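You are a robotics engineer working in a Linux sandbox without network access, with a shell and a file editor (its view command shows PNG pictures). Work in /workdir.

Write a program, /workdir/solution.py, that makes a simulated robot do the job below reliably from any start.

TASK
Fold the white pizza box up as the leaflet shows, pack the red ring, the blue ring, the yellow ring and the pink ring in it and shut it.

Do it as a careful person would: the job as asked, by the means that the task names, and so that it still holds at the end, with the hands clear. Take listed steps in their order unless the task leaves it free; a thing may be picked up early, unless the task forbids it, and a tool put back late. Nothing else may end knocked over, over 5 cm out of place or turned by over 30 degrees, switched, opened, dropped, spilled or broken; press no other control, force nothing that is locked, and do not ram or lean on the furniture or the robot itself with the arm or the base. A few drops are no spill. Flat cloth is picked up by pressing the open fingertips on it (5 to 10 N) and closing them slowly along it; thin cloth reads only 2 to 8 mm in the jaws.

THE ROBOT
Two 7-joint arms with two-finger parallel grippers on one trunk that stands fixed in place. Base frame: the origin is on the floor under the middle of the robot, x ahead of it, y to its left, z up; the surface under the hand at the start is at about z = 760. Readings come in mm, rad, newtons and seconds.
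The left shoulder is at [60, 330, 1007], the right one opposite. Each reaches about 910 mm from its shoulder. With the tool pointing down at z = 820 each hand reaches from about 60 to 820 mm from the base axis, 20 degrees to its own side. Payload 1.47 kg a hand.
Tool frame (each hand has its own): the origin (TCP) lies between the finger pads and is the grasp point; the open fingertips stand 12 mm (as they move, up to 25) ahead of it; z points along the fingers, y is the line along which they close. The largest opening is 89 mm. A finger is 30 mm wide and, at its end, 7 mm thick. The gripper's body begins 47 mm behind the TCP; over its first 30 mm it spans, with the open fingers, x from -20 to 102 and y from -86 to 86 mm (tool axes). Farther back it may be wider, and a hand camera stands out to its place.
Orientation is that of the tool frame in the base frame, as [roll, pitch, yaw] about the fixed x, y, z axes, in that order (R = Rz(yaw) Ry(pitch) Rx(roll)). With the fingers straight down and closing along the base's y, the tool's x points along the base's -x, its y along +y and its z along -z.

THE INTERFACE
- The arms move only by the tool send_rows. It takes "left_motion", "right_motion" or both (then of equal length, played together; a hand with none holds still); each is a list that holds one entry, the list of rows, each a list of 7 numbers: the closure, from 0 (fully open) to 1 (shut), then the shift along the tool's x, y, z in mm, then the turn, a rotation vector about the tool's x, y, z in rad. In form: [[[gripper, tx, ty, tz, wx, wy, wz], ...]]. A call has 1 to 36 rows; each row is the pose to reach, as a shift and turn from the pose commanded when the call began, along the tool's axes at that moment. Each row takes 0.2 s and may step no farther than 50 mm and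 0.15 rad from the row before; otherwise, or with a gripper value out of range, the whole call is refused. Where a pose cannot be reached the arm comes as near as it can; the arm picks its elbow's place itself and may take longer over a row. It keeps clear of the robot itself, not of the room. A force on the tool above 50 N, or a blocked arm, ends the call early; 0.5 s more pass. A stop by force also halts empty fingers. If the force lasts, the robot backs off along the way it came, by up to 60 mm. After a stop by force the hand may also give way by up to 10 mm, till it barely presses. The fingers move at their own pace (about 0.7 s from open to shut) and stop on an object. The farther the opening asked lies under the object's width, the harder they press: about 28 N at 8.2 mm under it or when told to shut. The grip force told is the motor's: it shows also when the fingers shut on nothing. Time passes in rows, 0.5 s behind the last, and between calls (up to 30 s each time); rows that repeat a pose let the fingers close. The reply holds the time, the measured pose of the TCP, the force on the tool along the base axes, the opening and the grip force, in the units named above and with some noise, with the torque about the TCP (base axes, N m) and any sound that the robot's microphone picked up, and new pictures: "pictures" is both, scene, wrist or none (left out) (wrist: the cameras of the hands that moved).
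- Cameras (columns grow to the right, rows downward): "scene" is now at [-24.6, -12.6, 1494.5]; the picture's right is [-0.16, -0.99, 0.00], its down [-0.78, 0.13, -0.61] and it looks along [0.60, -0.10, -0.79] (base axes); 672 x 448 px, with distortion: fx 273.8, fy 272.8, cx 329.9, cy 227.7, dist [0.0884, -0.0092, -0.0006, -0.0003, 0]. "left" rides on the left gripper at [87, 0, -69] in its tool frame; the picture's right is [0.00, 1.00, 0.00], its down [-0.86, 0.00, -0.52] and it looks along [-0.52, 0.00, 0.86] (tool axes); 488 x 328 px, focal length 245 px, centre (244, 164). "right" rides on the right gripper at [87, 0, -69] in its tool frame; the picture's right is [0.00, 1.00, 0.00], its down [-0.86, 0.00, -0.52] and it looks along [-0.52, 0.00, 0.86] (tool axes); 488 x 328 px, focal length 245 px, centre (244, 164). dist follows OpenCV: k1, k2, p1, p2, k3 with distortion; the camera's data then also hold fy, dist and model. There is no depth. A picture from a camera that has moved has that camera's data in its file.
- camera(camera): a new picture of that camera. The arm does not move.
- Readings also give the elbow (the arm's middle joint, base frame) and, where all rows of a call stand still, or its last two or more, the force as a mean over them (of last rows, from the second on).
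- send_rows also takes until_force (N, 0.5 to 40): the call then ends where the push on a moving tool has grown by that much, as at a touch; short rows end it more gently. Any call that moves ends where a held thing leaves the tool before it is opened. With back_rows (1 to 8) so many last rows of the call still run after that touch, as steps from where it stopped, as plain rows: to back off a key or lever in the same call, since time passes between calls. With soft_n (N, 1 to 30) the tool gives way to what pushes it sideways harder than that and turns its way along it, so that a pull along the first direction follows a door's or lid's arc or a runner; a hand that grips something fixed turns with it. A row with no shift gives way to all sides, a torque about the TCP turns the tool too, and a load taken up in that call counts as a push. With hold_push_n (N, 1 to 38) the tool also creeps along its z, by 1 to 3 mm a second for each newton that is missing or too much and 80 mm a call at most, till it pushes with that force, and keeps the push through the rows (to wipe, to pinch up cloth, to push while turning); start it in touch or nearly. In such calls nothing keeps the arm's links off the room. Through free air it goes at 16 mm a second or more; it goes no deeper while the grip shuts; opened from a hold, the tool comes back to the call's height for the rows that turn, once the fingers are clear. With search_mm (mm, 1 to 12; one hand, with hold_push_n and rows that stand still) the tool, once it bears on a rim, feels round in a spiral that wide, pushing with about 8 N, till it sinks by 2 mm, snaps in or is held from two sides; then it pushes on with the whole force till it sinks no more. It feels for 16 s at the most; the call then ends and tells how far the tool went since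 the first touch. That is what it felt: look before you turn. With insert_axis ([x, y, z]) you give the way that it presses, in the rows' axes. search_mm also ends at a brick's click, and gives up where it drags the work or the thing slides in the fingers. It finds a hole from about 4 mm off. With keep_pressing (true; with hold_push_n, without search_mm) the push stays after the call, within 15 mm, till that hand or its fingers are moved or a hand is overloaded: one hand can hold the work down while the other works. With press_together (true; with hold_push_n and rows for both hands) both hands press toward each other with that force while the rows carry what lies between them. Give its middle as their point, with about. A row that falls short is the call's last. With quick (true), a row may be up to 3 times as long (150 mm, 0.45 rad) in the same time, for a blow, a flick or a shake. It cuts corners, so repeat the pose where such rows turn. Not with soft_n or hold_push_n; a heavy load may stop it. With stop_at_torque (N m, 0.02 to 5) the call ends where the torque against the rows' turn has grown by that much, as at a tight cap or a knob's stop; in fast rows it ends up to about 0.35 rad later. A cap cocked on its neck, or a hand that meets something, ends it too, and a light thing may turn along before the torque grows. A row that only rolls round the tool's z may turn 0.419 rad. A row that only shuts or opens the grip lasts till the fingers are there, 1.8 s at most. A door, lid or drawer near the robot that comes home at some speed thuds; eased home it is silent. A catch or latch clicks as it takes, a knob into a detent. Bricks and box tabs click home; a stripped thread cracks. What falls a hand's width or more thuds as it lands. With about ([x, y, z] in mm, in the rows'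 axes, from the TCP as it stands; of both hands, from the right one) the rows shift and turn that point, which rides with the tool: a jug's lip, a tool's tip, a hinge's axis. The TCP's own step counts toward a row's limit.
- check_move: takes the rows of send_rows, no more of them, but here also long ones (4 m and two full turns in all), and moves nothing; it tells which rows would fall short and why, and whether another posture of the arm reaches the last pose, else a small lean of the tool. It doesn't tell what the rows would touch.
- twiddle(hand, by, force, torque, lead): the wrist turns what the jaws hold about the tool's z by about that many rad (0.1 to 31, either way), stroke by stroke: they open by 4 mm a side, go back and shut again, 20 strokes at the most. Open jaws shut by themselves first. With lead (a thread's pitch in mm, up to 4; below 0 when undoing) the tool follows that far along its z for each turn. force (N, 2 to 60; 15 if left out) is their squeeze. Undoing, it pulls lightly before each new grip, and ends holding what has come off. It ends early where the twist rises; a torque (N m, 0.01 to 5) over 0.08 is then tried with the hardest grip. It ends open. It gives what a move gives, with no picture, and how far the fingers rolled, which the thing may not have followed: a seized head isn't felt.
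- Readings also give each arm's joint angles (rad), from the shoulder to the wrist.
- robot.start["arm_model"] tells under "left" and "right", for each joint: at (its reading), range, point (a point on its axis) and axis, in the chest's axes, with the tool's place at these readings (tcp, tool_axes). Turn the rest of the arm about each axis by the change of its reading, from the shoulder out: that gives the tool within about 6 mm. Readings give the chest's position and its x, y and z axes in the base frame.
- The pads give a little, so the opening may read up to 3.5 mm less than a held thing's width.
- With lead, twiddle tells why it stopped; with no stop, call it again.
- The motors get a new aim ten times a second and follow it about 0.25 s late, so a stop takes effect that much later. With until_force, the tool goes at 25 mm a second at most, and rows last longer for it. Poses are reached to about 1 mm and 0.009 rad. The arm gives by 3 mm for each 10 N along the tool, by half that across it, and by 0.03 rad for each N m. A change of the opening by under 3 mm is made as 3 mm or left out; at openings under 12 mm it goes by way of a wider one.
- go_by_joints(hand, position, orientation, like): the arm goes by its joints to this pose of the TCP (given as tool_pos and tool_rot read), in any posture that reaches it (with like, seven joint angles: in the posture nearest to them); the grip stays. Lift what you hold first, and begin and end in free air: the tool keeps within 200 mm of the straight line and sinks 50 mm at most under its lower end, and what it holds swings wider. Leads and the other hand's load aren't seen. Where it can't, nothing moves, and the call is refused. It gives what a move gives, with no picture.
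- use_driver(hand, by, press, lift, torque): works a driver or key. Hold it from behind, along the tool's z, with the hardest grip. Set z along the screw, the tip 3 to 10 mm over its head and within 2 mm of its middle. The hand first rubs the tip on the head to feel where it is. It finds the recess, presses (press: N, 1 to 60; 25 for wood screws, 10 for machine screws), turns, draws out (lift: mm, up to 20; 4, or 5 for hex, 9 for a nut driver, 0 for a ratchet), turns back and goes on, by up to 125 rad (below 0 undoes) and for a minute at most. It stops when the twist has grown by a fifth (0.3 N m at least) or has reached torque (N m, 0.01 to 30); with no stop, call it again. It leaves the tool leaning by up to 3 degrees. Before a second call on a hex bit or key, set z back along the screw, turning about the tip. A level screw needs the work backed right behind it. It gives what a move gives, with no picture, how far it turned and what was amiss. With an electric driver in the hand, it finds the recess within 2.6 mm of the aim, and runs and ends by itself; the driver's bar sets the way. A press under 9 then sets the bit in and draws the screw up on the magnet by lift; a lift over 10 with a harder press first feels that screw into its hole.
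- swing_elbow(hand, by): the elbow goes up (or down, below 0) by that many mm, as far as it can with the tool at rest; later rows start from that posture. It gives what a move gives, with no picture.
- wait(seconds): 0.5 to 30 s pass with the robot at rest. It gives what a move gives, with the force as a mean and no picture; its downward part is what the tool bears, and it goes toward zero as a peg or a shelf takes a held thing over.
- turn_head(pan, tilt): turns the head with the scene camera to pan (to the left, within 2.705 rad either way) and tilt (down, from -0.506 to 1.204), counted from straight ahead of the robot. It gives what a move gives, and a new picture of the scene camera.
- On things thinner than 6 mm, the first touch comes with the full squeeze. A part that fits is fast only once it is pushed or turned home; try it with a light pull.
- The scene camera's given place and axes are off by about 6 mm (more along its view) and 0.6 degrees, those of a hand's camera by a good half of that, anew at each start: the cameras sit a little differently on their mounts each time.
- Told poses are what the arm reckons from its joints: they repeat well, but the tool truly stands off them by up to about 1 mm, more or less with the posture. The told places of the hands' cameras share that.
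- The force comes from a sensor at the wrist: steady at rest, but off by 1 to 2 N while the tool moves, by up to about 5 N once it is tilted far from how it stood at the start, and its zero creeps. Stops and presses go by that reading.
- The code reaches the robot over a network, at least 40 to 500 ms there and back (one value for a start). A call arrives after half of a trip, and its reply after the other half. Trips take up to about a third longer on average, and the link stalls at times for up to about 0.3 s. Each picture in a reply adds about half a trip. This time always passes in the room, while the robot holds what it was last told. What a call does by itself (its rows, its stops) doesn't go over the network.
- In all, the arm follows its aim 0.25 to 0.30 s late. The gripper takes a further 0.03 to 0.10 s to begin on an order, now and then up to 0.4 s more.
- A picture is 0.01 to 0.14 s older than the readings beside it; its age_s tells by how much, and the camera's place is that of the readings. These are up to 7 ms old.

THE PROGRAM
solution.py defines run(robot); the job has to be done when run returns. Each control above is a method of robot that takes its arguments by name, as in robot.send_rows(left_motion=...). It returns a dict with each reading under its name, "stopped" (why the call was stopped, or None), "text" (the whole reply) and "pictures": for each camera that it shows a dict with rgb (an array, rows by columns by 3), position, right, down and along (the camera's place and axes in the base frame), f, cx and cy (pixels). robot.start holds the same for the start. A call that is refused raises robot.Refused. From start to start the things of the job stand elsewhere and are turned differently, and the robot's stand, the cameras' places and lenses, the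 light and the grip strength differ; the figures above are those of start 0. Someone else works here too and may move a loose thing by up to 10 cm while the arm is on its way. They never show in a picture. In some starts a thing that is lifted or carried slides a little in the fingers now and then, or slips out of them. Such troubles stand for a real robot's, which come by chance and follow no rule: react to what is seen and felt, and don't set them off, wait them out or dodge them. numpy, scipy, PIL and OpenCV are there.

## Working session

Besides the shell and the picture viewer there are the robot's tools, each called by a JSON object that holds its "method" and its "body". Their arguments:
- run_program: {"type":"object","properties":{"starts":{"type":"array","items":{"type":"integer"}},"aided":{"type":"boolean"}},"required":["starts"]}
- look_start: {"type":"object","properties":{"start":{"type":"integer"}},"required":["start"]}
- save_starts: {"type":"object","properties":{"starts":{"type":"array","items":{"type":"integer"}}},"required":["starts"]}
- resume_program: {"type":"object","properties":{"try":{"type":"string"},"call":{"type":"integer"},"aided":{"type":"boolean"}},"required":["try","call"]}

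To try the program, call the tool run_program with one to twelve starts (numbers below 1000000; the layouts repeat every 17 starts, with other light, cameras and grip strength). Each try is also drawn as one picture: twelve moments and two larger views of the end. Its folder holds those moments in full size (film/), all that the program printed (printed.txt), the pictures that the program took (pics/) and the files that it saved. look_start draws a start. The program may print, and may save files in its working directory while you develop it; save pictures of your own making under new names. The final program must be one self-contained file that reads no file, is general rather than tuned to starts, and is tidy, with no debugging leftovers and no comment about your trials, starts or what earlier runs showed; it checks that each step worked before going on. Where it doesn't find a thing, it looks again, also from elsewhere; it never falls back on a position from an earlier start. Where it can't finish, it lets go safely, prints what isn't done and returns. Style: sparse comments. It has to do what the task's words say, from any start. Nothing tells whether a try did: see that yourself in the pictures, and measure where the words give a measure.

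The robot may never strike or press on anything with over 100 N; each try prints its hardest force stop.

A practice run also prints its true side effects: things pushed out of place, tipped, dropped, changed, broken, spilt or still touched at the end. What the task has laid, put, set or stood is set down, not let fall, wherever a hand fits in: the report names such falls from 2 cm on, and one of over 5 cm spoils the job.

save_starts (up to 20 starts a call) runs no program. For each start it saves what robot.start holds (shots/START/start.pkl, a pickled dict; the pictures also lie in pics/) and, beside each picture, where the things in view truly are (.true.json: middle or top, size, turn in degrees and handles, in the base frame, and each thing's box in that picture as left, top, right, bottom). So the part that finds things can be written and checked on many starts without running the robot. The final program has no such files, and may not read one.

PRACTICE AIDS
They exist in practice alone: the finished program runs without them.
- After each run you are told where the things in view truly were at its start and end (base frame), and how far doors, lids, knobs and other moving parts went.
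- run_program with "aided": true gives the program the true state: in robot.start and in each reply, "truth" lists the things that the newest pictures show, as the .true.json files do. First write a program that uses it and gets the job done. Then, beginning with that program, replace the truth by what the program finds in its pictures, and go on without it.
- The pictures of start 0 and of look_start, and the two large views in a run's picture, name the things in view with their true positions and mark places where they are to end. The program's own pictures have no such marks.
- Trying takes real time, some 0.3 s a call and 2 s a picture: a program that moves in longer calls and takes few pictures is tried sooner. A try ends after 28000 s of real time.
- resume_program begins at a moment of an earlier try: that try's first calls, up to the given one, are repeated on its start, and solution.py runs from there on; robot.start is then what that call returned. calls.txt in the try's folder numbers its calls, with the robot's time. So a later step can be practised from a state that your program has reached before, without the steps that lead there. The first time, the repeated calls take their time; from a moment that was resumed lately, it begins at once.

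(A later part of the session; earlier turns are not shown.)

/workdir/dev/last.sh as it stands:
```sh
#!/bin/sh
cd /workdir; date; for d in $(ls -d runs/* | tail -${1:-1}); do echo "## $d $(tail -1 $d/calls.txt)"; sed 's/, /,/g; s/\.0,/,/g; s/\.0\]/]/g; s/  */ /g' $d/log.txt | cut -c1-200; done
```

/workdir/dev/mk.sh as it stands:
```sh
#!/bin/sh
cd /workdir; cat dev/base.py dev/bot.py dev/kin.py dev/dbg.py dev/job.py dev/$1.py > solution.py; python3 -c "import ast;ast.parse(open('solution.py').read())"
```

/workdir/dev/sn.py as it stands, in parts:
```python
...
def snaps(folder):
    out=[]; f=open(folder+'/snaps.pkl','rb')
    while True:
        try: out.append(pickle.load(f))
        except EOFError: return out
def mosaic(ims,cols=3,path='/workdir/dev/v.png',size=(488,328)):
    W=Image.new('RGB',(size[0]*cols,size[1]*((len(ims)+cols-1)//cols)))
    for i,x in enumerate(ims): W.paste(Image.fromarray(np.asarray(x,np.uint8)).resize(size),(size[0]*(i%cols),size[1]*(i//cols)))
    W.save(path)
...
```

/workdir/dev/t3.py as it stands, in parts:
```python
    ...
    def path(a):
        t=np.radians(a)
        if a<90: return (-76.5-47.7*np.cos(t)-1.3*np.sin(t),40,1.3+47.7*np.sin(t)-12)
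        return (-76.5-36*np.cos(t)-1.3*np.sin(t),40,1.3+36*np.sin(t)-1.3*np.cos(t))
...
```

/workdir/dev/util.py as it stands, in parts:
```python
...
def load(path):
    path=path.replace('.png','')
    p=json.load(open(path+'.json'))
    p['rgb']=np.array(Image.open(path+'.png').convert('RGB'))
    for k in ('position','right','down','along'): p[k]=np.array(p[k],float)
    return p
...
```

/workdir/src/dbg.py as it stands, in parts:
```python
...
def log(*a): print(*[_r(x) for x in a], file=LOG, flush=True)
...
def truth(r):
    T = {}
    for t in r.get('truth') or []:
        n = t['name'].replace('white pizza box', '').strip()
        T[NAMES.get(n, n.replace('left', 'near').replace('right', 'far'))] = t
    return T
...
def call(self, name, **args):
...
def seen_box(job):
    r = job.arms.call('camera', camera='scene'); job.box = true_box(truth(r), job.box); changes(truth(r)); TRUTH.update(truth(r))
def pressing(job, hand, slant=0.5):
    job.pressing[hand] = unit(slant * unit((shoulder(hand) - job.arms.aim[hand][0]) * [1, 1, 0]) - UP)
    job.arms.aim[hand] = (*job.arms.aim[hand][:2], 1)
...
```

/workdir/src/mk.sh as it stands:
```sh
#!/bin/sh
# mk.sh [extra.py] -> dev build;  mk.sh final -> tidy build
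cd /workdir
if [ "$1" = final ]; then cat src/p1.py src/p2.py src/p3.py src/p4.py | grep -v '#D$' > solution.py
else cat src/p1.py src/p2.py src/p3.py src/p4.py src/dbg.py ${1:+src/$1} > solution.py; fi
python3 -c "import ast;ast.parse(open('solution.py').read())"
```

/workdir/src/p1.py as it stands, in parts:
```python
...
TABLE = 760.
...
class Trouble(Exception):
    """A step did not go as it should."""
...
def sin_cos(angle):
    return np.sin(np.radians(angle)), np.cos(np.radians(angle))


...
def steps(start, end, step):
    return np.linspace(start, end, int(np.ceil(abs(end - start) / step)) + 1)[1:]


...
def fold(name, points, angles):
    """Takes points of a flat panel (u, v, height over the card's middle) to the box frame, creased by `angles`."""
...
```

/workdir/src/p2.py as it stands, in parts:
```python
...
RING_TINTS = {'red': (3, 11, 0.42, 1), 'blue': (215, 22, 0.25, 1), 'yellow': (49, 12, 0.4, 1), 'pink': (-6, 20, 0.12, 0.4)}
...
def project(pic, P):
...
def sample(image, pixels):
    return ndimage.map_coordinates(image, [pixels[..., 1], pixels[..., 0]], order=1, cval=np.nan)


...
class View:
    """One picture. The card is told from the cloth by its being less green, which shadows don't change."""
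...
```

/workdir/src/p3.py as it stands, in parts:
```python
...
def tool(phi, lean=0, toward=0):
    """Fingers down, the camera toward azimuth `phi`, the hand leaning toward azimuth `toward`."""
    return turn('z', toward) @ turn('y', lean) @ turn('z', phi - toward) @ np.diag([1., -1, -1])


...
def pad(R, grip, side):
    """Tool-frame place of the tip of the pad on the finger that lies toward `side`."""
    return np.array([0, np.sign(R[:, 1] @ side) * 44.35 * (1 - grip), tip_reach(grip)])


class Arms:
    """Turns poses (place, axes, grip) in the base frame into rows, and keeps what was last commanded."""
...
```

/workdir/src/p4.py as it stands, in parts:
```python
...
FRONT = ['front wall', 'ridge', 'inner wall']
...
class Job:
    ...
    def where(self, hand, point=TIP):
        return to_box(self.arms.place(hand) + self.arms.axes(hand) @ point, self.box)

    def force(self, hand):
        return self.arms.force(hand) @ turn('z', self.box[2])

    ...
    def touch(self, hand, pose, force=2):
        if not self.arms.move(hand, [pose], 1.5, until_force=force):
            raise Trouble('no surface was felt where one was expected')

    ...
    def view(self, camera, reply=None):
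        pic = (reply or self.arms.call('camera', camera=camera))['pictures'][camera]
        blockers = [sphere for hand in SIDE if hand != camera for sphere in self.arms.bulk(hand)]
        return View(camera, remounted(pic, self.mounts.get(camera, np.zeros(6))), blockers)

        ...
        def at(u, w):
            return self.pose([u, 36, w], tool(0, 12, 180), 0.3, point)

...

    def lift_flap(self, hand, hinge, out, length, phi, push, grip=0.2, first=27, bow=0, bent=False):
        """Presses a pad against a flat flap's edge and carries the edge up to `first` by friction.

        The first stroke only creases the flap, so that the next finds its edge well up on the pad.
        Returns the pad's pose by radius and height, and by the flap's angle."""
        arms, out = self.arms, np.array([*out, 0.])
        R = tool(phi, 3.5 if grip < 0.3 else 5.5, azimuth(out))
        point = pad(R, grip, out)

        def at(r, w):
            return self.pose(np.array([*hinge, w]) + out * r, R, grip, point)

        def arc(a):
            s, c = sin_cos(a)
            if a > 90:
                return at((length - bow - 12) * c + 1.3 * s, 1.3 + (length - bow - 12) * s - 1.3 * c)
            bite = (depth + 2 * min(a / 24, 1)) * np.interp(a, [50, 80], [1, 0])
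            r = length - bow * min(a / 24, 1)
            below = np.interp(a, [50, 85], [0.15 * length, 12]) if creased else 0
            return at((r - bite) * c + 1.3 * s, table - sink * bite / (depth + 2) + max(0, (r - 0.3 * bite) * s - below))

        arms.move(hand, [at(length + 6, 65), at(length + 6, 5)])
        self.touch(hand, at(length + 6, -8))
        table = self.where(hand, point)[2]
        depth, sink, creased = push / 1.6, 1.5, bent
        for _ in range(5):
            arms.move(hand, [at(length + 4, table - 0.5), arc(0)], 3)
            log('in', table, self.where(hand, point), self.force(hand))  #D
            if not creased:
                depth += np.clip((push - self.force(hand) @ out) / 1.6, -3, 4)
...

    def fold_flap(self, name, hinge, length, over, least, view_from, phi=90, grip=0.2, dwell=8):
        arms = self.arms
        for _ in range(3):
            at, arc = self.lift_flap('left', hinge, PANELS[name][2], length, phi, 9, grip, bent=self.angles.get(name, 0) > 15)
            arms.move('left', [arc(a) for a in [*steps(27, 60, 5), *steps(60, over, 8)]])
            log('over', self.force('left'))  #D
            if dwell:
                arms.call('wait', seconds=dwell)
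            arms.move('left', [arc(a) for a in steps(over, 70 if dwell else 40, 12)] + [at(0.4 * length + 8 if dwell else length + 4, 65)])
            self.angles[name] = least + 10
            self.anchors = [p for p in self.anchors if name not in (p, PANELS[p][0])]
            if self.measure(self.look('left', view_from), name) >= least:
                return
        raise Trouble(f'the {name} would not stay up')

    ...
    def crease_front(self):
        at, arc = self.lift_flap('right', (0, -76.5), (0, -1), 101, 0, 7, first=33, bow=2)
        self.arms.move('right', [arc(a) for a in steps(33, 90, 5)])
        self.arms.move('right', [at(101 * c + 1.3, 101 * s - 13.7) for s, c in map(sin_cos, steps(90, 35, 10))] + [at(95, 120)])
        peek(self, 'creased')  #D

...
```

```bash
cd /workdir && dev/last.sh 1
```

```text
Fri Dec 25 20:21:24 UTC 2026
## runs/036_start8 113 219.7 s camera
== tests 182.9 1
exact [0.6,-177.5,-0.3] [-1.8,-6.6,3.7]
 21 [-169.8,32.5] [-1.5,-7.5,1.4] [9.1,11,10.2] edge [-172.5,33.3]
 22.5 [-168.7,34.6] [-1.7,-7.6,1.5] [9.5,12.2,11.4] edge [-171.2,35.8]
 24 [-167.3,36.9] [-1.5,-7.4,1.3] [10.1,13,12.1] edge [-170.2,37.8]
 25.5 [-166.1,39.2] [-1.6,-7.2,1.7] [10.9,13.7,12.7] edge [-169,40]
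 27 [-164.8,41.4] [-1.4,-6.8,1.3] [11.6,14.4,13.3] edge [-167.9,42.1]
 28.5 [-163.2,44] [0.1,-6.7,1.8] [13.2,14.5,13.4] edge [-166.6,44.7]
 30 [-158.3,46.1] [0.2,-0.3,0.1] [0.6,-0.6,-0.7] edge [-179.1,-0.1]
 after [0.6,-0.6,-0.7]
ramp [0.7,-177.1,-0.5] [-1.8,-5.9,3.3]
 7 [-176.2,9.6] [-0.8,-6.3,0] [3.1,2.7,2.4] edge [-178.7,9.9]
 14 [-173.5,21.3] [-1,-7,0.5] [6,6.7,6.1] edge [-176.6,21.4]
 21 [-169.4,32.1] [-0.8,-6.6,0.7] [9.2,10.4,9.6] edge [-172.9,32.6]
 24 [-166.9,37.3] [-1.5,-6.5,1.3] [10.3,12.1,11.2] edge [-170.9,36.8]
 27 [-164.7,42.2] [0.3,-5.4,0.9] [11.8,13.6,12.6] edge [-168.5,41.3]
 30 [-161.7,46.6] [0.4,-5.4,0.9] [13.3,14.3,13.2] edge [-166.8,44.6]
 33 [-155.2,50.6] [0.8,-0.3,-0.5] [0.6,-0.6,-0.7] edge [-179.1,-0.1]
 after [0.6,-0.6,-0.7]
 end [-2,-0.5,-0.1] {'r': [-104,-298,20],'b': [-103,-384,20],'y': [-19,-298,20],'p': [-18,-382,20]}
```

```bash
cd /workdir && python3 - <<'EOF'
import re
s=open('src/p4.py').read()
a=s.index("        arms.move(hand, [at(length + 6, 65), at(length + 6, 5)])")
b=s.index("    def fold_flap(")
new='''        def stroke(top):
            arms.move(hand, [arc(0)] * 2 + [arc(a) for a in steps(0, top, 3.5)])
            log('up', depth, sink, self.where(hand, point), self.force(hand))  #D
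            return self.force(hand) @ out > 2

        def start_over(top):
            w, r = length * np.array(sin_cos(top))
            arms.move(hand, [at(r - 2, 0.8 * w), at(length, 0.5 * w), at(length + 6, 0.4 * w), at(length + 6, table + 1)], 6)
            arms.move(hand, [at(length + 4, table - 0.5), arc(0)], 3)

        arms.move(hand, [at(length + 6, 65), at(length + 6, 5)])
        table = self.find_table(hand, at, length + 6, point)
        depth, sink, creased = push / 1.6, 1.5, bent
        arms.move(hand, [at(length + 4, table - 0.5), arc(0)], 3)
        for _ in range(5):
            log('in', table, self.where(hand, point), self.force(hand))  #D
            if not creased:
                depth += np.clip((push - self.force(hand) @ out) / 1.6, -3, 4)
                sink += np.clip((3.5 - self.force(hand)[2]) / 2, -1, 2.5)
                stroke(7)
                start_over(7)
            held = stroke(first)
            if bent or (held and creased):
                return at, arc
            creased = creased or held
            start_over(first)
        raise Trouble('a flap would not lift')

'''
s=s[:a]+new+s[b:]
s=s.replace('''    def lift_flap(self''','''    def find_table(self, hand, at, r, point):
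        self.touch(hand, at(r, -8))
        return self.where(hand, point)[2]

    def lift_flap(self''')
open('src/p4.py','w').write(s)
EOF
cat > src/x1.py <<'EOF'
_move = Arms.move
def tests(self):
    self.box = np.array([525.6, 95.7, 2.5])
    arms = self.arms
    def move(hand, poses, mm=40, **o):
        r = _move(arms, hand, poses, mm, **o)
        T = truth(arms.call('camera', camera='scene'))
        ang = {n: T.get(n, {}).get('now', 0) for n in FRONT}
        log('     ', self.where(hand, pad(tool(0), 0.2, [0, -1, 0]))[1:], self.force(hand), list(ang.values()), 'edge', fold('inner wall', [[0, -177.5, -1.3]], ang)[0, 1:] - [1.6, 0])
        return r
    arms.move = move
    self.crease_front()
def resume(job, todo):
    seen_box(job); pressing(job, 'left')
    job.clear_hands = lambda: None
    return [('tests', lambda: tests(job))]
EOF
src/mk.sh x1.py
```

```text
(no output)
```

{"method": "resume_program", "body": {"try": "033_start8", "call": 73, "aided": true}}

```text
start 8: the program ran to its end; ended at 217 s after 28 calls; force stops 0; side effects: ring box is still touched; picture: runs/037_start8/film.png
truly, at the start (base frame, mm): white pizza box middle [598.0, 98.0, 761.0], turned 2.0 degrees; red ring middle [435.0, -207.0, 780.0], turned -87.0 degrees; white pizza box inside top [598.0, 100.0, 763.0], turned 2.0 degrees; blue ring middle [439.0, -292.0, 780.0], turned -87.0 degrees; yellow ring middle [520.0, -203.0, 780.0], turned -87.0 degrees; pink ring middle [524.0, -287.0, 780.0], turned -87.0 degrees; white pizza box left side middle [498.0, 94.0, 761.0], turned to 0.0 degrees (shut 90.0, open 0.0); white pizza box left back ear middle [494.0, 194.0, 761.0], turned to 0.0 degrees (shut 90.0, open 0.0); napkin ring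 board middle [480.0, -247.0, 766.0], turned -87.0 degrees; white pizza box left front ear middle [501.0, -8.0, 761.0], turned to -0.0 degrees (shut 90.0, open 0.0); white pizza box back wall middle [595.0, 199.0, 761.0], turned to -0.0 degrees (shut 90.0, open 0.0); white pizza box left lid wing middle [501.0, 294.0, 761.0], turned to 0.0 degrees (shut 90.0, open 0.0); white pizza box front wall middle [602.0, -3.0, 761.0], turned to -0.0 degrees (shut 90.0, open 0.0); white pizza box lid middle [591.0, 294.0, 761.0], turned to -0.0 degrees (shut 90.0, open 0.0); white pizza box wall top middle [603.0, -30.0, 761.0], turned to -0.0 degrees (shut 90.0, open 0.0); white pizza box inner wall middle [604.0, -57.0, 761.0], turned to -0.0 degrees (shut 90.0, open 0.0)
truly, at the end (base frame, mm): white pizza box middle [524.0, 95.0, 761.0], turned 2.0 degrees; red ring middle [435.0, -207.0, 780.0], turned -87.0 degrees; white pizza box inside top [524.0, 97.0, 763.0], turned 2.0 degrees; blue ring middle [439.0, -292.0, 780.0], turned -87.0 degrees; yellow ring middle [520.0, -203.0, 780.0], turned -87.0 degrees; pink ring middle [524.0, -287.0, 780.0], turned -87.0 degrees; white pizza box left back ear middle [469.0, 168.0, 788.0], turned to 85.6 degrees (shut 90.0, open 0.0); white pizza box right back ear middle [574.0, 172.0, 789.0], turned to 86.3 degrees (shut 90.0, open 0.0); white pizza box back wall middle [519.0, 196.0, 761.0], turned to 0.2 degrees (shut 90.0, open 0.0); white pizza box inner wall middle [529.0, -39.0, 815.0], turned to 3.1 degrees (shut 90.0, open 0.0); white pizza box left side middle [445.0, 92.0, 786.0], turned to 84.8 degrees (shut 90.0, open 0.0); white pizza box right side middle [604.0, 98.0, 785.0], turned to 81.8 degrees (shut 90.0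, open 0.0); white pizza box wall top middle [529.0, -22.0, 794.0], turned to 10.7 degrees (shut 90.0, open 0.0); white pizza box left front ear middle [477.0, 18.0, 788.0], turned to 87.2 degrees (shut 90.0, open 0.0); white pizza box right front ear middle [578.0, 23.0, 789.0], turned to 87.9 degrees (shut 90.0, open 0.0); white pizza box front wall middle [528.0, -1.0, 776.0], turned to 37.7 degrees (shut 90.0, open 0.0)
truly, parts that move: white pizza box left side turns from 90 (shut) to 0 (open) degrees: 0 at the start, 0 to 84.9 on the way, 84.8 at the end; white pizza box left back ear turns from 90 (shut) to 0 (open) degrees: 0 at the start, 0 to 85.6 on the way, 85.6 at the end; white pizza box left front ear turns from 90 (shut) to 0 (open) degrees: -0 at the start, -0 to 88 on the way, 87.2 at the end; white pizza box back wall turns from 90 (shut) to 0 (open) degrees: -0 at the start, -0 to 0.2 on the way, 0.2 at the end; white pizza box left lid wing turns from 90 (shut) to 0 (open) degrees: 0 at the start, 0 to 0 on the way, 0 at the end; white pizza box front wall turns from 90 (shut) to 0 (open) degrees: -0 at the start, -0 to 79.4 on the way, 37.7 at the end; white pizza box lid turns from 90 (shut) to 0 (open) degrees: -0 at the start, -0 to -0 on the way, -0 at the end; white pizza box wall top turns from 90 (shut) to 0 (open) degrees: -0 at the start, -0 to 25.7 on the way, 10.7 at the end
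```

```bash
cd /workdir && dev/last.sh 1
```

```text
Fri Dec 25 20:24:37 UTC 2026
## runs/037_start8 101 217.0 s camera
== tests 182.9 1
 [-183.1,4.7] [0.3,-0.1,-0.3] [0,-0,-0] edge [-179.1,0]
 [-183.6,0.1] [0.4,0.1,-0.1] [0,-0,-0] edge [-179.1,0]
 [-177.5,-0.4] [-2.1,-7.2,2.9] [0,-0,-0] edge [-179.1,0]
in 0.1 [0.9,-177.5,-0.4] [-2.1,-7.2,2.9]
 [-176.7,9.8] [-0.7,-6.7,0.7] [2.9,3.1,2.8] edge [-178.7,10.2]
up 4.2 1.8 [0.9,-176.7,9.8] [-0.7,-6.7,0.7]
 [-183.1,0.3] [0.3,0.1,-0.1] [1,1.3,1.4] edge [-179.1,4.1]
 [-177,-0.4] [-0.8,-6.8,2] [1,1.3,1.4] edge [-179.1,4.1]
 [-158.8,50.7] [-1.4,-5.2,1.6] [20.4,14.5,13.2] edge [-160.6,55.3]
up 4.2 1.8 [1.2,-158.8,50.7] [-1.4,-5.2,1.6]
 [-183.4,0.2] [0.4,-0.1,0] [4.3,0.5,0.6] edge [-178.9,8.5]
 [-176.8,-0.4] [-0.4,-5.8,2.4] [3.7,0.5,0.6] edge [-178.9,7.5]
in 0.1 [0.8,-176.8,-0.4] [-0.4,-5.8,2.4]
 [-157,36.5] [0.1,-5.6,2.5] [12.3,25.7,14.3] edge [-159.8,51.3]
up 4.2 1.8 [1.1,-157,36.5] [0.1,-5.6,2.5]
 [-76.6,87.3] [0.2,-1.5,0.8] [79.4,18.5,8] edge [-74.7,100]
 [-170,118.8] [-0.2,-0.1,-0.1] [37.7,10.7,3.1] edge [-150.4,71.1]
 creased front wall=38 inner wall=3 ridge=11 [-2,-0.9,-0.1] 
 end [-2,-0.9,-0.1] {'r': [-104,-298,20],'b': [-103,-384,20],'y': [-19,-298,20],'p': [-18,-382,20]}
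```

```bash
cd /workdir && ls shots | tr '\n' ' '; python3 - <<'EOF'
import json,glob,numpy as np
for s in sorted(int(x.split('/')[1]) for x in glob.glob('shots/*')):
    T={}
    for f in glob.glob(f'shots/{s}/pics/*.true.json'):
        d=json.load(open(f)); d=d if isinstance(d,list) else d.get('things',d)
        for t in d: T[t['name']]=t
    b=T.get('white pizza box'); r=T.get('napkin ring board')
    if s==0: print(b,r,T['red ring'])
    if not b or not r: print(s,'?'); continue
    yaw=lambda t: np.radians([v for k,v in t.items() if 'turn' in k or 'yaw' in k][0])
    Rz=lambda a: np.array([[np.cos(a),-np.sin(a)],[np.sin(a),np.cos(a)]])
    C=np.array([[-85,-85],[-85,85],[85,85],[85,-85]])@Rz(yaw(r)).T+r['centre'][:2]
    c=np.array(b['centre'][:2],float)
    if c[0]>535: c=c+Rz(yaw(b))@[-min(70,c[0]-515),0]
    q=(C-c)@Rz(yaw(b)); q=q[np.argsort(-q[:,1])[:2]]
    print(s,b['centre'][:2],round(np.degrees(yaw(b)),1),q.round().tolist())
EOF
```

```text
0 1 10 11 12 13 14 15 16 2 3 4 5 6 7 8 9 {'name': 'white pizza box', 'centre': [594.0, 87.0, 761.0], 'size': [153.0, 153.0, 3.0], 'yaw': 2.0, 'tilt': 0, 'foot_top_z': [760.0, 763.0], 'box': [207, 147, 285, 210]} {'name': 'napkin ring board', 'centre': [480.0, -230.0, 766.0], 'size': [170.0, 170.0, 12.0], 'yaw': 28.0, 'tilt': 0, 'foot_top_z': [760.0, 772.0], 'box': [2, 66, 143, 183]} {'name': 'red ring', 'centre': [462.0, -287.0, 780.0], 'size': [40.0, 40.0, 16.0], 'yaw': 28.0, 'tilt': 0, 'foot_top_z': [772.0, 788.0], 'box': [19, 113, 50, 138]}
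0 [594.0, 87.0] 2.0 [[-16.0, -199.0], [-169.0, -274.0]]
1 [599.0, 0.0] 3.0 [[73.0, -204.0], [197.0, -320.0]]
2 ?
3 ?
4 [544.0, 24.0] -3.0 [[13.0, -197.0], [-131.0, -287.0]]
5 ?
6 [590.0, 106.0] 0.0 [[27.0, -233.0], [-120.0, -318.0]]
7 ?
8 [598.0, 98.0] 2.0 [[24.0, -254.0], [-146.0, -257.0]]
9 [598.0, 102.0] -3.0 [[133.0, -206.0], [255.0, -324.0]]
10 [590.0, 56.0] 0.0 [[-15.0, -227.0], [-153.0, -327.0]]
11 [600.0, 30.0] -5.0 [[88.0, -206.0], [-42.0, -315.0]]
12 [598.0, 96.0] 3.0 [[9.0, -259.0], [-160.0, -277.0]]
13 [600.0, 99.0] 2.0 [[-33.0, -198.0], [87.0, -319.0]]
14 [590.0, 56.0] 0.0 [[11.0, -231.0], [-128.0, -328.0]]
15 ?
16 [540.0, 106.0] 0.0 [[-56.0, -209.0], [95.0, -286.0]]
```

```bash
cd /workdir && cat dev/sn.py; python3 - <<'EOF'
import sys; sys.path.insert(0,'dev')
import pickle
def load(f):
    out=[]
    with open(f,'rb') as h:
        while True:
            try: out.append(pickle.load(h))
            except EOFError: return out
S=load('runs/033_start1/snaps.pkl')
print([(i,s['tag'],s['cam'][0],s['call']) for i,s in enumerate(S)][15:45])
EOF
```

```text
import pickle, numpy as np, cv2, glob
from PIL import Image
INFO={}
exec(open('/workdir/src/p1.py').read()); exec(open('/workdir/src/p2.py').read())
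np.set_printoptions(suppress=True, linewidth=200, precision=1)
def snaps(folder):
    out=[]; f=open(folder+'/snaps.pkl','rb')
    while True:
        try: out.append(pickle.load(f))
        except EOFError: return out
def mosaic(ims,cols=3,path='/workdir/dev/v.png',size=(488,328)):
    W=Image.new('RGB',(size[0]*cols,size[1]*((len(ims)+cols-1)//cols)))
    for i,x in enumerate(ims): W.paste(Image.fromarray(np.asarray(x,np.uint8)).resize(size),(size[0]*(i%cols),size[1]*(i//cols)))
    W.save(path)
PIV = {'front wall': (0, -76.4), 'back wall': (0, 76.6), 'near wall': (-76.5, 0), 'far wall': (76.5, 0)}
def true_box(T, box):
    pts = [(PIV[k], T[k]['pivot'][:2]) for k in PIV if k in T] + ([((0, 0), T['box']['centre'][:2])] if 'box' in T else [])
    ax = [np.degrees(np.arctan(T[k]['axis'][1] / T[k]['axis'][0])) for k in ('front wall', 'back wall', 'lid', 'ridge', 'inner wall', 'tuck') if k in T]
    if not pts or not ax: return None
    return least_squares(lambda q: np.concatenate([*[to_base([*a, 0], q)[:2] - b for a, b in pts], [(q[2] - ax[0]) * 2]]), box).x
[(15, 'fold_flap', 'l', 123), (16, 'fold_flap', 'l', 135), (17, 'fold_flap', 'l', 146), (18, 'look_into_box', 'r', 168), (19, 'find_ring', 'r', 171), (20, 'pick', 'r', 174), (21, 'pick', 'r', 176), (22, 'pick', 'r', 186), (23, 'pick', 'r', 188), (24, 'pick', 'r', 198), (25, 'pick', 'r', 201), (26, 'look_into_box', 'r', 209), (27, 'find_ring', 'r', 212), (28, 'pick', 'r', 215), (29, 'pick', 'r', 217), (30, 'find_ring', 'r', 224), (31, 'pick', 'r', 227), (32, 'pick', 'r', 229), (33, 'find_ring', 'r', 236), (34, 'pick', 'r', 239), (35, 'pick', 'r', 241), (36, 'find_ring', 'r', 248), (37, 'pick', 'r', 251), (38, 'pick', 'r', 253), (39, 'find_ring', 'r', 260), (40, 'pick', 'r', 263), (41, 'pick', 'r', 265), (42, 'find_ring',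 'r', 272), (43, 'pick', 'r', 275), (44, 'pick', 'r', 277)]
```

```bash
cd /workdir && python3 - <<'EOF'
import sys; sys.path.insert(0,'dev')
from sn import *
S=snaps('runs/033_start1')
S2=snaps('runs/033_start4'); k=[i for i,s in enumerate(S2) if s['tag']=='look_into_box']
mosaic([S[i]['pic']['rgb'] for i in (24,26,27,28,29)]+[S2[k[1]]['pic']['rgb']])
EOF
```

```text
(no output)
```

View /workdir/dev/v.png

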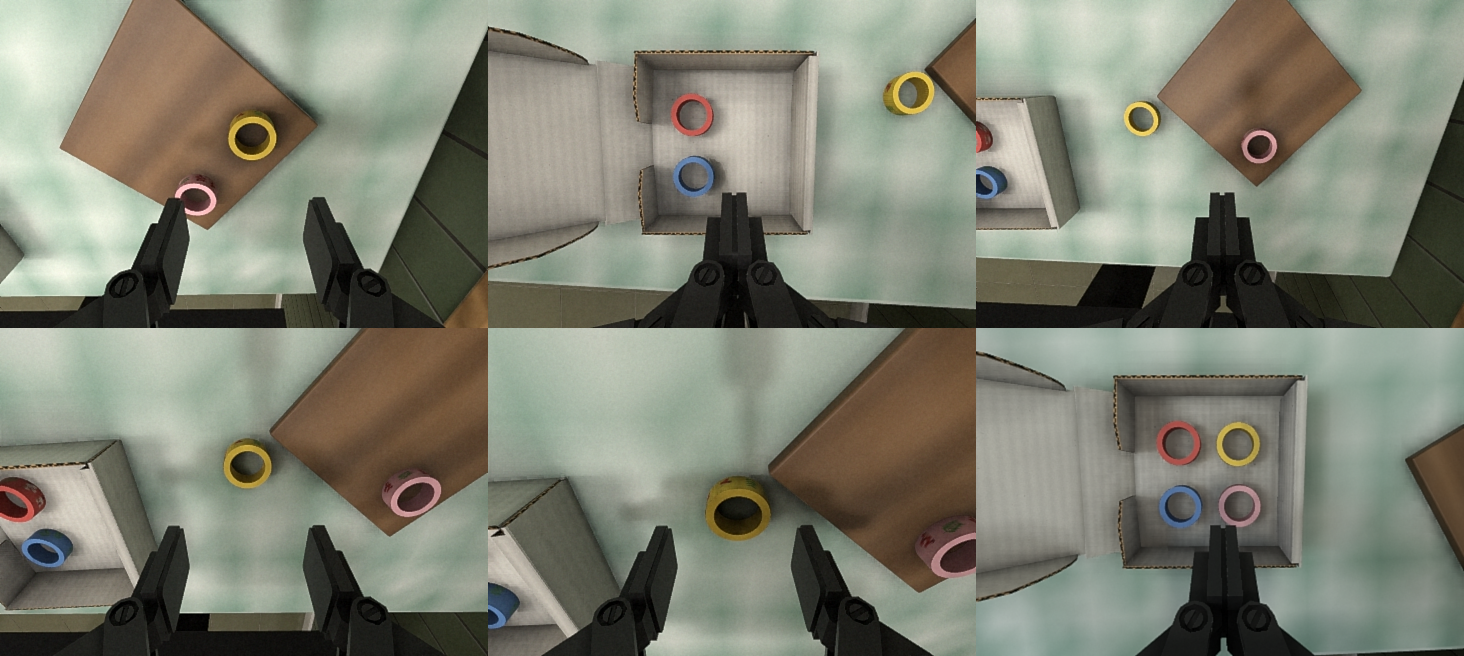

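```bash
cd /workdir && grep -hE "^(red|blue|yellow|pink) 45" runs/03[23]_*/log.txt | sed 's/, /,/g' | sort | uniq | awk '{printf "%s %s %s | ", $1,$3,$4} NR%3==0{print ""}'; python3 - <<'EOF'
import sys; sys.path.insert(0,'dev')
from sn import *
worst={}; true={}; hs=[]
def blob(view,colour,around,span):
    hue, width, least, most = RING_TINTS[colour]
    h, s, v = cv2.split(cv2.cvtColor(view.rgb, cv2.COLOR_RGB2HSV))
    tone = ((np.abs((h - hue + 180) % 360 - 180) < width) * (s > least) * (s < most)*(v>0.25*np.percentile(v,75))).astype(np.float32)
    r = np.hypot(*np.mgrid[-27:28, -27:28]) * 1.5
    disc, ground = r < 20, (r > 33) & (r < 40)
    kernel = disc/disc.sum() - ground/ground.sum()
    grid = np.stack(np.mgrid[-span - 30:span + 30:1.5, -span - 30:span + 30:1.5], -1) + around[:2]
    P = np.dstack([grid, np.full(grid.shape[:2], TABLE+20)])
    return cv2.filter2D(np.nan_to_num(sample(tone, project(view.pic, P))), -1, kernel, borderType=cv2.BORDER_CONSTANT), P
for d in sorted(glob.glob('runs/033_*')+glob.glob('runs/028_*')+glob.glob('runs/027_*')):
    try: S=snaps(d)
    except Exception as e: continue
    seen=set()
    for s in S:
        if s['cam']!='right' or (s['tag'] in seen and s['tag'] not in('look_into_box',)): continue
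        seen.add(s['tag'])
        v=View('right',s['pic']); T=s.get('all',s['T'])
        for c in RING_TINTS:
            sc,P=blob(v,c,np.array([520,-100.]),330)
            t=s['T'].get(c+' ring') or T.get(c+' ring')
            if t is None: continue
            near=np.linalg.norm(P[...,:2]-t['centre'][:2],axis=-1)<55
            f=np.where(near,0,sc); k=np.unravel_index(f.argmax(),f.shape)
            if f.max()>0.15: print(d,s['tag'],s['call'],c,round(float(f.max()),2),P[k],t['centre'])
            if s['tag']=='find_ring': true.setdefault(c,[]).append(round(float(sc[near].max()),2))
        if s['tag']=='find_ring':
            b=T['napkin ring board']['centre']; px=project(s['pic'],np.array([b[0],b[1],772.])).astype(int)
            hs.append(cv2.cvtColor(v.rgb,cv2.COLOR_RGB2HSV)[px[1],px[0]].round(2).tolist())
print(true,hs)
EOF
```

```text
blue [451.0,-224.3,788.0] [448.0,-225.0,780.0] | blue [543.0,-303.4,788.0] [543.0,-303.0,780.0] | blue [592.7,-234.0,788.0] [589.0,-235.0,780.0] | 
blue [602.0,-275.5,788.0] [599.0,-275.0,780.0] | blue [617.4,-262.0,788.0] [618.0,-263.0,780.0] | pink [500.0,-229.4,788.0] [501.0,-229.0,780.0] | 
pink [512.0,-283.3,788.0] [510.0,-283.0,780.0] | pink [522.7,-281.5,788.0] [520.0,-284.0,780.0] | pink [603.5,-190.0,788.0] [601.0,-190.0,780.0] | 
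red [468.5,-344.9,788.0] [469.0,-345.0,780.0] | red [509.0,-163.3,788.0] [506.0,-163.0,780.0] | red [517.0,-273.5,788.0] [514.0,-273.0,780.0] | 
red [641.2,-304.0,788.0] [638.0,-305.0,780.0] | red [682.4,-317.0,788.0] [683.0,-318.0,780.0] | yellow [427.0,-270.9,788.0] [427.0,-271.0,780.0] | 
yellow [514.0,-218.3,788.0] [512.0,-216.0,780.0] | yellow [518.5,-188.0,788.0] [516.0,-188.0,780.0] | yellow [520.5,-216.3,788.0] [512.0,-216.0,780.0] | 
yellow [571.2,-351.5,788.0] [568.0,-354.0,780.0] | yellow [585.2,-183.4,777.0] [584.0,-184.0,768.0] | yellow [585.2,-183.4,777.0] [584.0,-185.0,768.0] | 
yellow [585.2,-183.4,777.0] [585.0,-185.0,768.0] | yellow [586.7,-183.4,777.0] [585.0,-185.0,768.0] | yellow [586.7,-184.9,777.0] [586.0,-186.0,768.0] | 
yellow [627.4,-382.5,788.0] [628.0,-383.0,780.0] | Traceback (most recent call last):
  File "<stdin>", line 21, in <module>
KeyError: 'T'
```

```bash
cd /workdir && cat > dev/blob.py <<'EOF'
import sys; sys.path.insert(0,'dev')
from sn import *
true={}; hs=[]
def blob(view,colour,around,span):
    hue, width, least, most = RING_TINTS[colour]
    h, s, v = cv2.split(cv2.cvtColor(view.rgb, cv2.COLOR_RGB2HSV))
    tone = ((np.abs((h - hue + 180) % 360 - 180) < width) * (s > least) * (s < most)*(v>0.25*np.percentile(v,75))).astype(np.float32)
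    r = np.hypot(*np.mgrid[-27:28, -27:28]) * 1.5
    disc, ground = r < 20, (r > 33) & (r < 40)
    kernel = disc/disc.sum() - ground/ground.sum()
    grid = np.stack(np.mgrid[-span - 30:span + 30:1.5, -span - 30:span + 30:1.5], -1) + around[:2]
    P = np.dstack([grid, np.full(grid.shape[:2], TABLE+20)])
    return cv2.filter2D(np.nan_to_num(sample(tone, project(view.pic, P))), -1, kernel, borderType=cv2.BORDER_CONSTANT), P
for d in sorted(glob.glob('runs/033_*')+glob.glob('runs/028_*')+glob.glob('runs/032_*')):
    try: S=snaps(d)
    except Exception as e: continue
    seen=set()
    for s in S:
        if 'all' not in s or s['cam']!='right' or (s['tag'] in seen and s['tag'] not in('look_into_box',)) or s['call']>260: continue
        seen.add(s['tag'])
        v=View('right',s['pic']); T=s['all']
        for c in RING_TINTS:
            sc,P=blob(v,c,np.array([520,-100.]),330)
            t=s['T'].get(c+' ring')
            near=np.linalg.norm(P[...,:2]-(t or {'centre':[0,0]})['centre'][:2],axis=-1)<55
            f=np.where(near,0,sc); k=np.unravel_index(f.argmax(),f.shape)
            if f.max()>0.15: print(d,s['tag'],s['call'],c,round(float(f.max()),2),P[k],t and t['centre'])
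            if s['tag']=='find_ring': true.setdefault(c,[]).append(round(float(sc[near].max()),2))
        if s['tag']=='find_ring':
            b=T['napkin ring board']['centre']; px=project(s['pic'],np.array([b[0],b[1],772.])).astype(int)
            hs.append([round(float(x),2) for x in cv2.cvtColor(v.rgb,cv2.COLOR_RGB2HSV)[px[1],px[0]]])
print(true,hs)
EOF
python3 dev/blob.py
```

```text
runs/032_start11 167 163 pink 0.15 [620.5 132.5 780. ] [492.0, 10.0, 771.0]
runs/032_start11 173 165 pink 0.31 [583.   60.5 780. ] [492.0, 10.0, 771.0]
runs/032_start11 shut 171 pink 0.15 [553.  -7. 780.] [492.0, 10.0, 771.0]
runs/032_start11 look_into_box 174 pink 0.17 [512.5  95.  780. ] [492.0, 10.0, 771.0]
runs/033_start1 pick 174 red 0.16 [ 565. -328.  780.] [683.0, -318.0, 780.0]
runs/033_start13 look_into_box 235 pink 0.16 [553. 131. 780.] [493.0, 67.0, 771.0]
runs/033_start13 173 251 pink 0.29 [587.5 155.  780. ] [494.0, 65.0, 771.0]
runs/033_start13 look_into_box 259 pink 0.2 [556.  26. 780.] [494.0, 65.0, 771.0]
runs/033_start4 173 232 pink 0.28 [572.5  78.5 780. ] [481.0, -9.0, 771.0]
runs/033_start4 look_into_box 240 pink 0.16 [535.  -50.5 780. ] [481.0, -9.0, 771.0]
runs/033_start5 173 235 pink 0.17 [556. 125. 780.] [464.0, 51.0, 771.0]
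{'red': [0.61, 0.59, 0.54, 0.65, 0.64], 'blue': [0.5, 0.49, 0.44, 0.58, 0.56], 'yellow': [0.7, 0.67, 0.63, 0.46, 0.64], 'pink': [0.65, 0.6, 0.68, 0.66, 0.56]} [[30.82, 0.42, 90.08], [29.37, 0.48, 103.7], [27.6, 0.43, 85.84], [30.69, 0.4, 74.37], [28.24, 0.44, 110.95]]
```

```bash
cd /workdir && grep -hE "^(rock|ridge)" runs/033_start13/log.txt runs/033_start4/log.txt runs/033_start5/log.txt runs/033_start1/log.txt runs/032_start11/log.txt | sed 's/, /,/g' | cut -c1-120
```

```text
ridge [30.7,-66.6,39.4] [-0.8,0.4,7.8] 21.3 2.7 
rock [31.2,-65.6,15.0] [-1.3,-1.3,8.2] 21.9 26.9 
rock [31.5,-69.3,16.8] [-2.5,-3.2,7.4] 14.3 17.5 
rock [31.7,-71.7,14.8] [-1.6,-1.3,5.4] 9.2 28.0 
rock [31.6,-71.7,12.3] [-1.0,-0.9,5.1] 9.2 27.7 
rock [31.5,-71.6,9.8] [-1.9,-1.5,5.6] 9.2 28.4 
rock [31.6,-71.5,7.2] [-1.5,-1.4,5.2] 9.2 27.5 
rock [31.4,-71.7,4.8] [-2.7,-1.4,7.2] 9.2 27.6 
rock [30.8,-71.6,13.9] [-4.0,0.1,6.1] 9.7 28.0 
rock [31.6,-71.7,11.5] [-2.7,0.8,4.2] 9.2 28.0 
rock [31.5,-71.6,9.2] [-1.8,0.8,4.2] 9.2 27.6 
ridge [31.3,-68.8,39.0] [-3.4,-3.0,14.4] 21.5 3.0 
rock [31.7,-67.6,13.6] [-0.6,-2.1,7.5] 22.8 26.7 
rock [32.0,-73.9,14.6] [-2.6,-8.2,9.0] 9.5 22.3 
rock [32.2,-74.0,11.9] [-2.1,-3.0,7.8] 9.2 22.1 
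rock [32.3,-74.0,9.1] [-1.4,-2.9,7.6] 9.2 22.6 
rock [32.8,-74.0,6.4] [-0.6,-2.6,8.4] 9.2 22.0 
ridge [31.6,-67.2,38.7] [-1.1,-1.1,10.4] 22.1 3.3 
rock [30.2,-65.5,12.7] [-1.6,-0.6,6.6] 23.5 23.3 
rock [30.7,-71.9,14.1] [-5.3,-7.8,10.2] 10.8 18.7 
rock [31.0,-72.3,10.7] [-1.3,-1.2,6.6] 9.6 15.9 
rock [31.1,-72.3,7.5] [-2.5,-2.0,8.5] 9.1 15.5 
ridge [31.4,-68.4,40.2] [-0.3,-1.2,9.9] 22.9 3.4 
rock [31.7,-68.3,13.2] [-0.2,-3.4,5.8] 22.5 22.4 
rock [31.7,-71.7,15.0] [0.3,-5.0,5.2] 14.7 15.4 
rock [31.5,-74.4,13.9] [-1.0,-2.9,3.6] 9.2 23.7 
rock [31.5,-74.4,11.5] [-1.7,-3.8,6.3] 9.2 24.1 
rock [31.8,-74.1,8.9] [-2.1,-4.6,6.8] 9.2 24.3 
rock [31.6,-74.2,6.7] [-3.1,-3.9,7.1] 9.2 23.8 
rock [31.7,-74.2,4.5] [-1.2,-4.1,6.3] 9.2 23.2 
rock [30.3,-74.1,14.2] [-4.6,-4.4,5.6] 9.7 23.6 
ridge [29.8,-68.1,38.2] [-1.5,-1.5,9.6] 21.7 2.1 [90.6,98.3,17.4,90.5,90.6]
rock [31.1,-66.7,12.4] [0.7,-1.2,6.7] 23.4 21.7 [88.9,95.7,63.4,89.9,89.9]
rock [30.9,-69.0,13.6] [-1.2,-2.2,5.5] 18.9 16.2 [89.3,80.4,85.4,88.7,88.7]
rock [31.4,-73.3,12.4] [-1.7,-4.2,6.1] 9.1 22.2 [90.3,73.1,107.1,88.5,88.5]
rock [31.4,-73.4,9.6] [-2.4,-2.8,8.8] 9.1 22.0 [89.8,76.3,104.1,88.6,88.6]
rock [31.3,-73.2,6.8] [-0.6,-1.0,7.2] 9.1 21.6 [89.9,79.3,101.1,88.8,88.8]
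rock [31.6,-73.4,4.1] [-1.9,-1.7,7.6] 9.1 21.6 [90.0,80.3,100.2,88.8,88.8]
```

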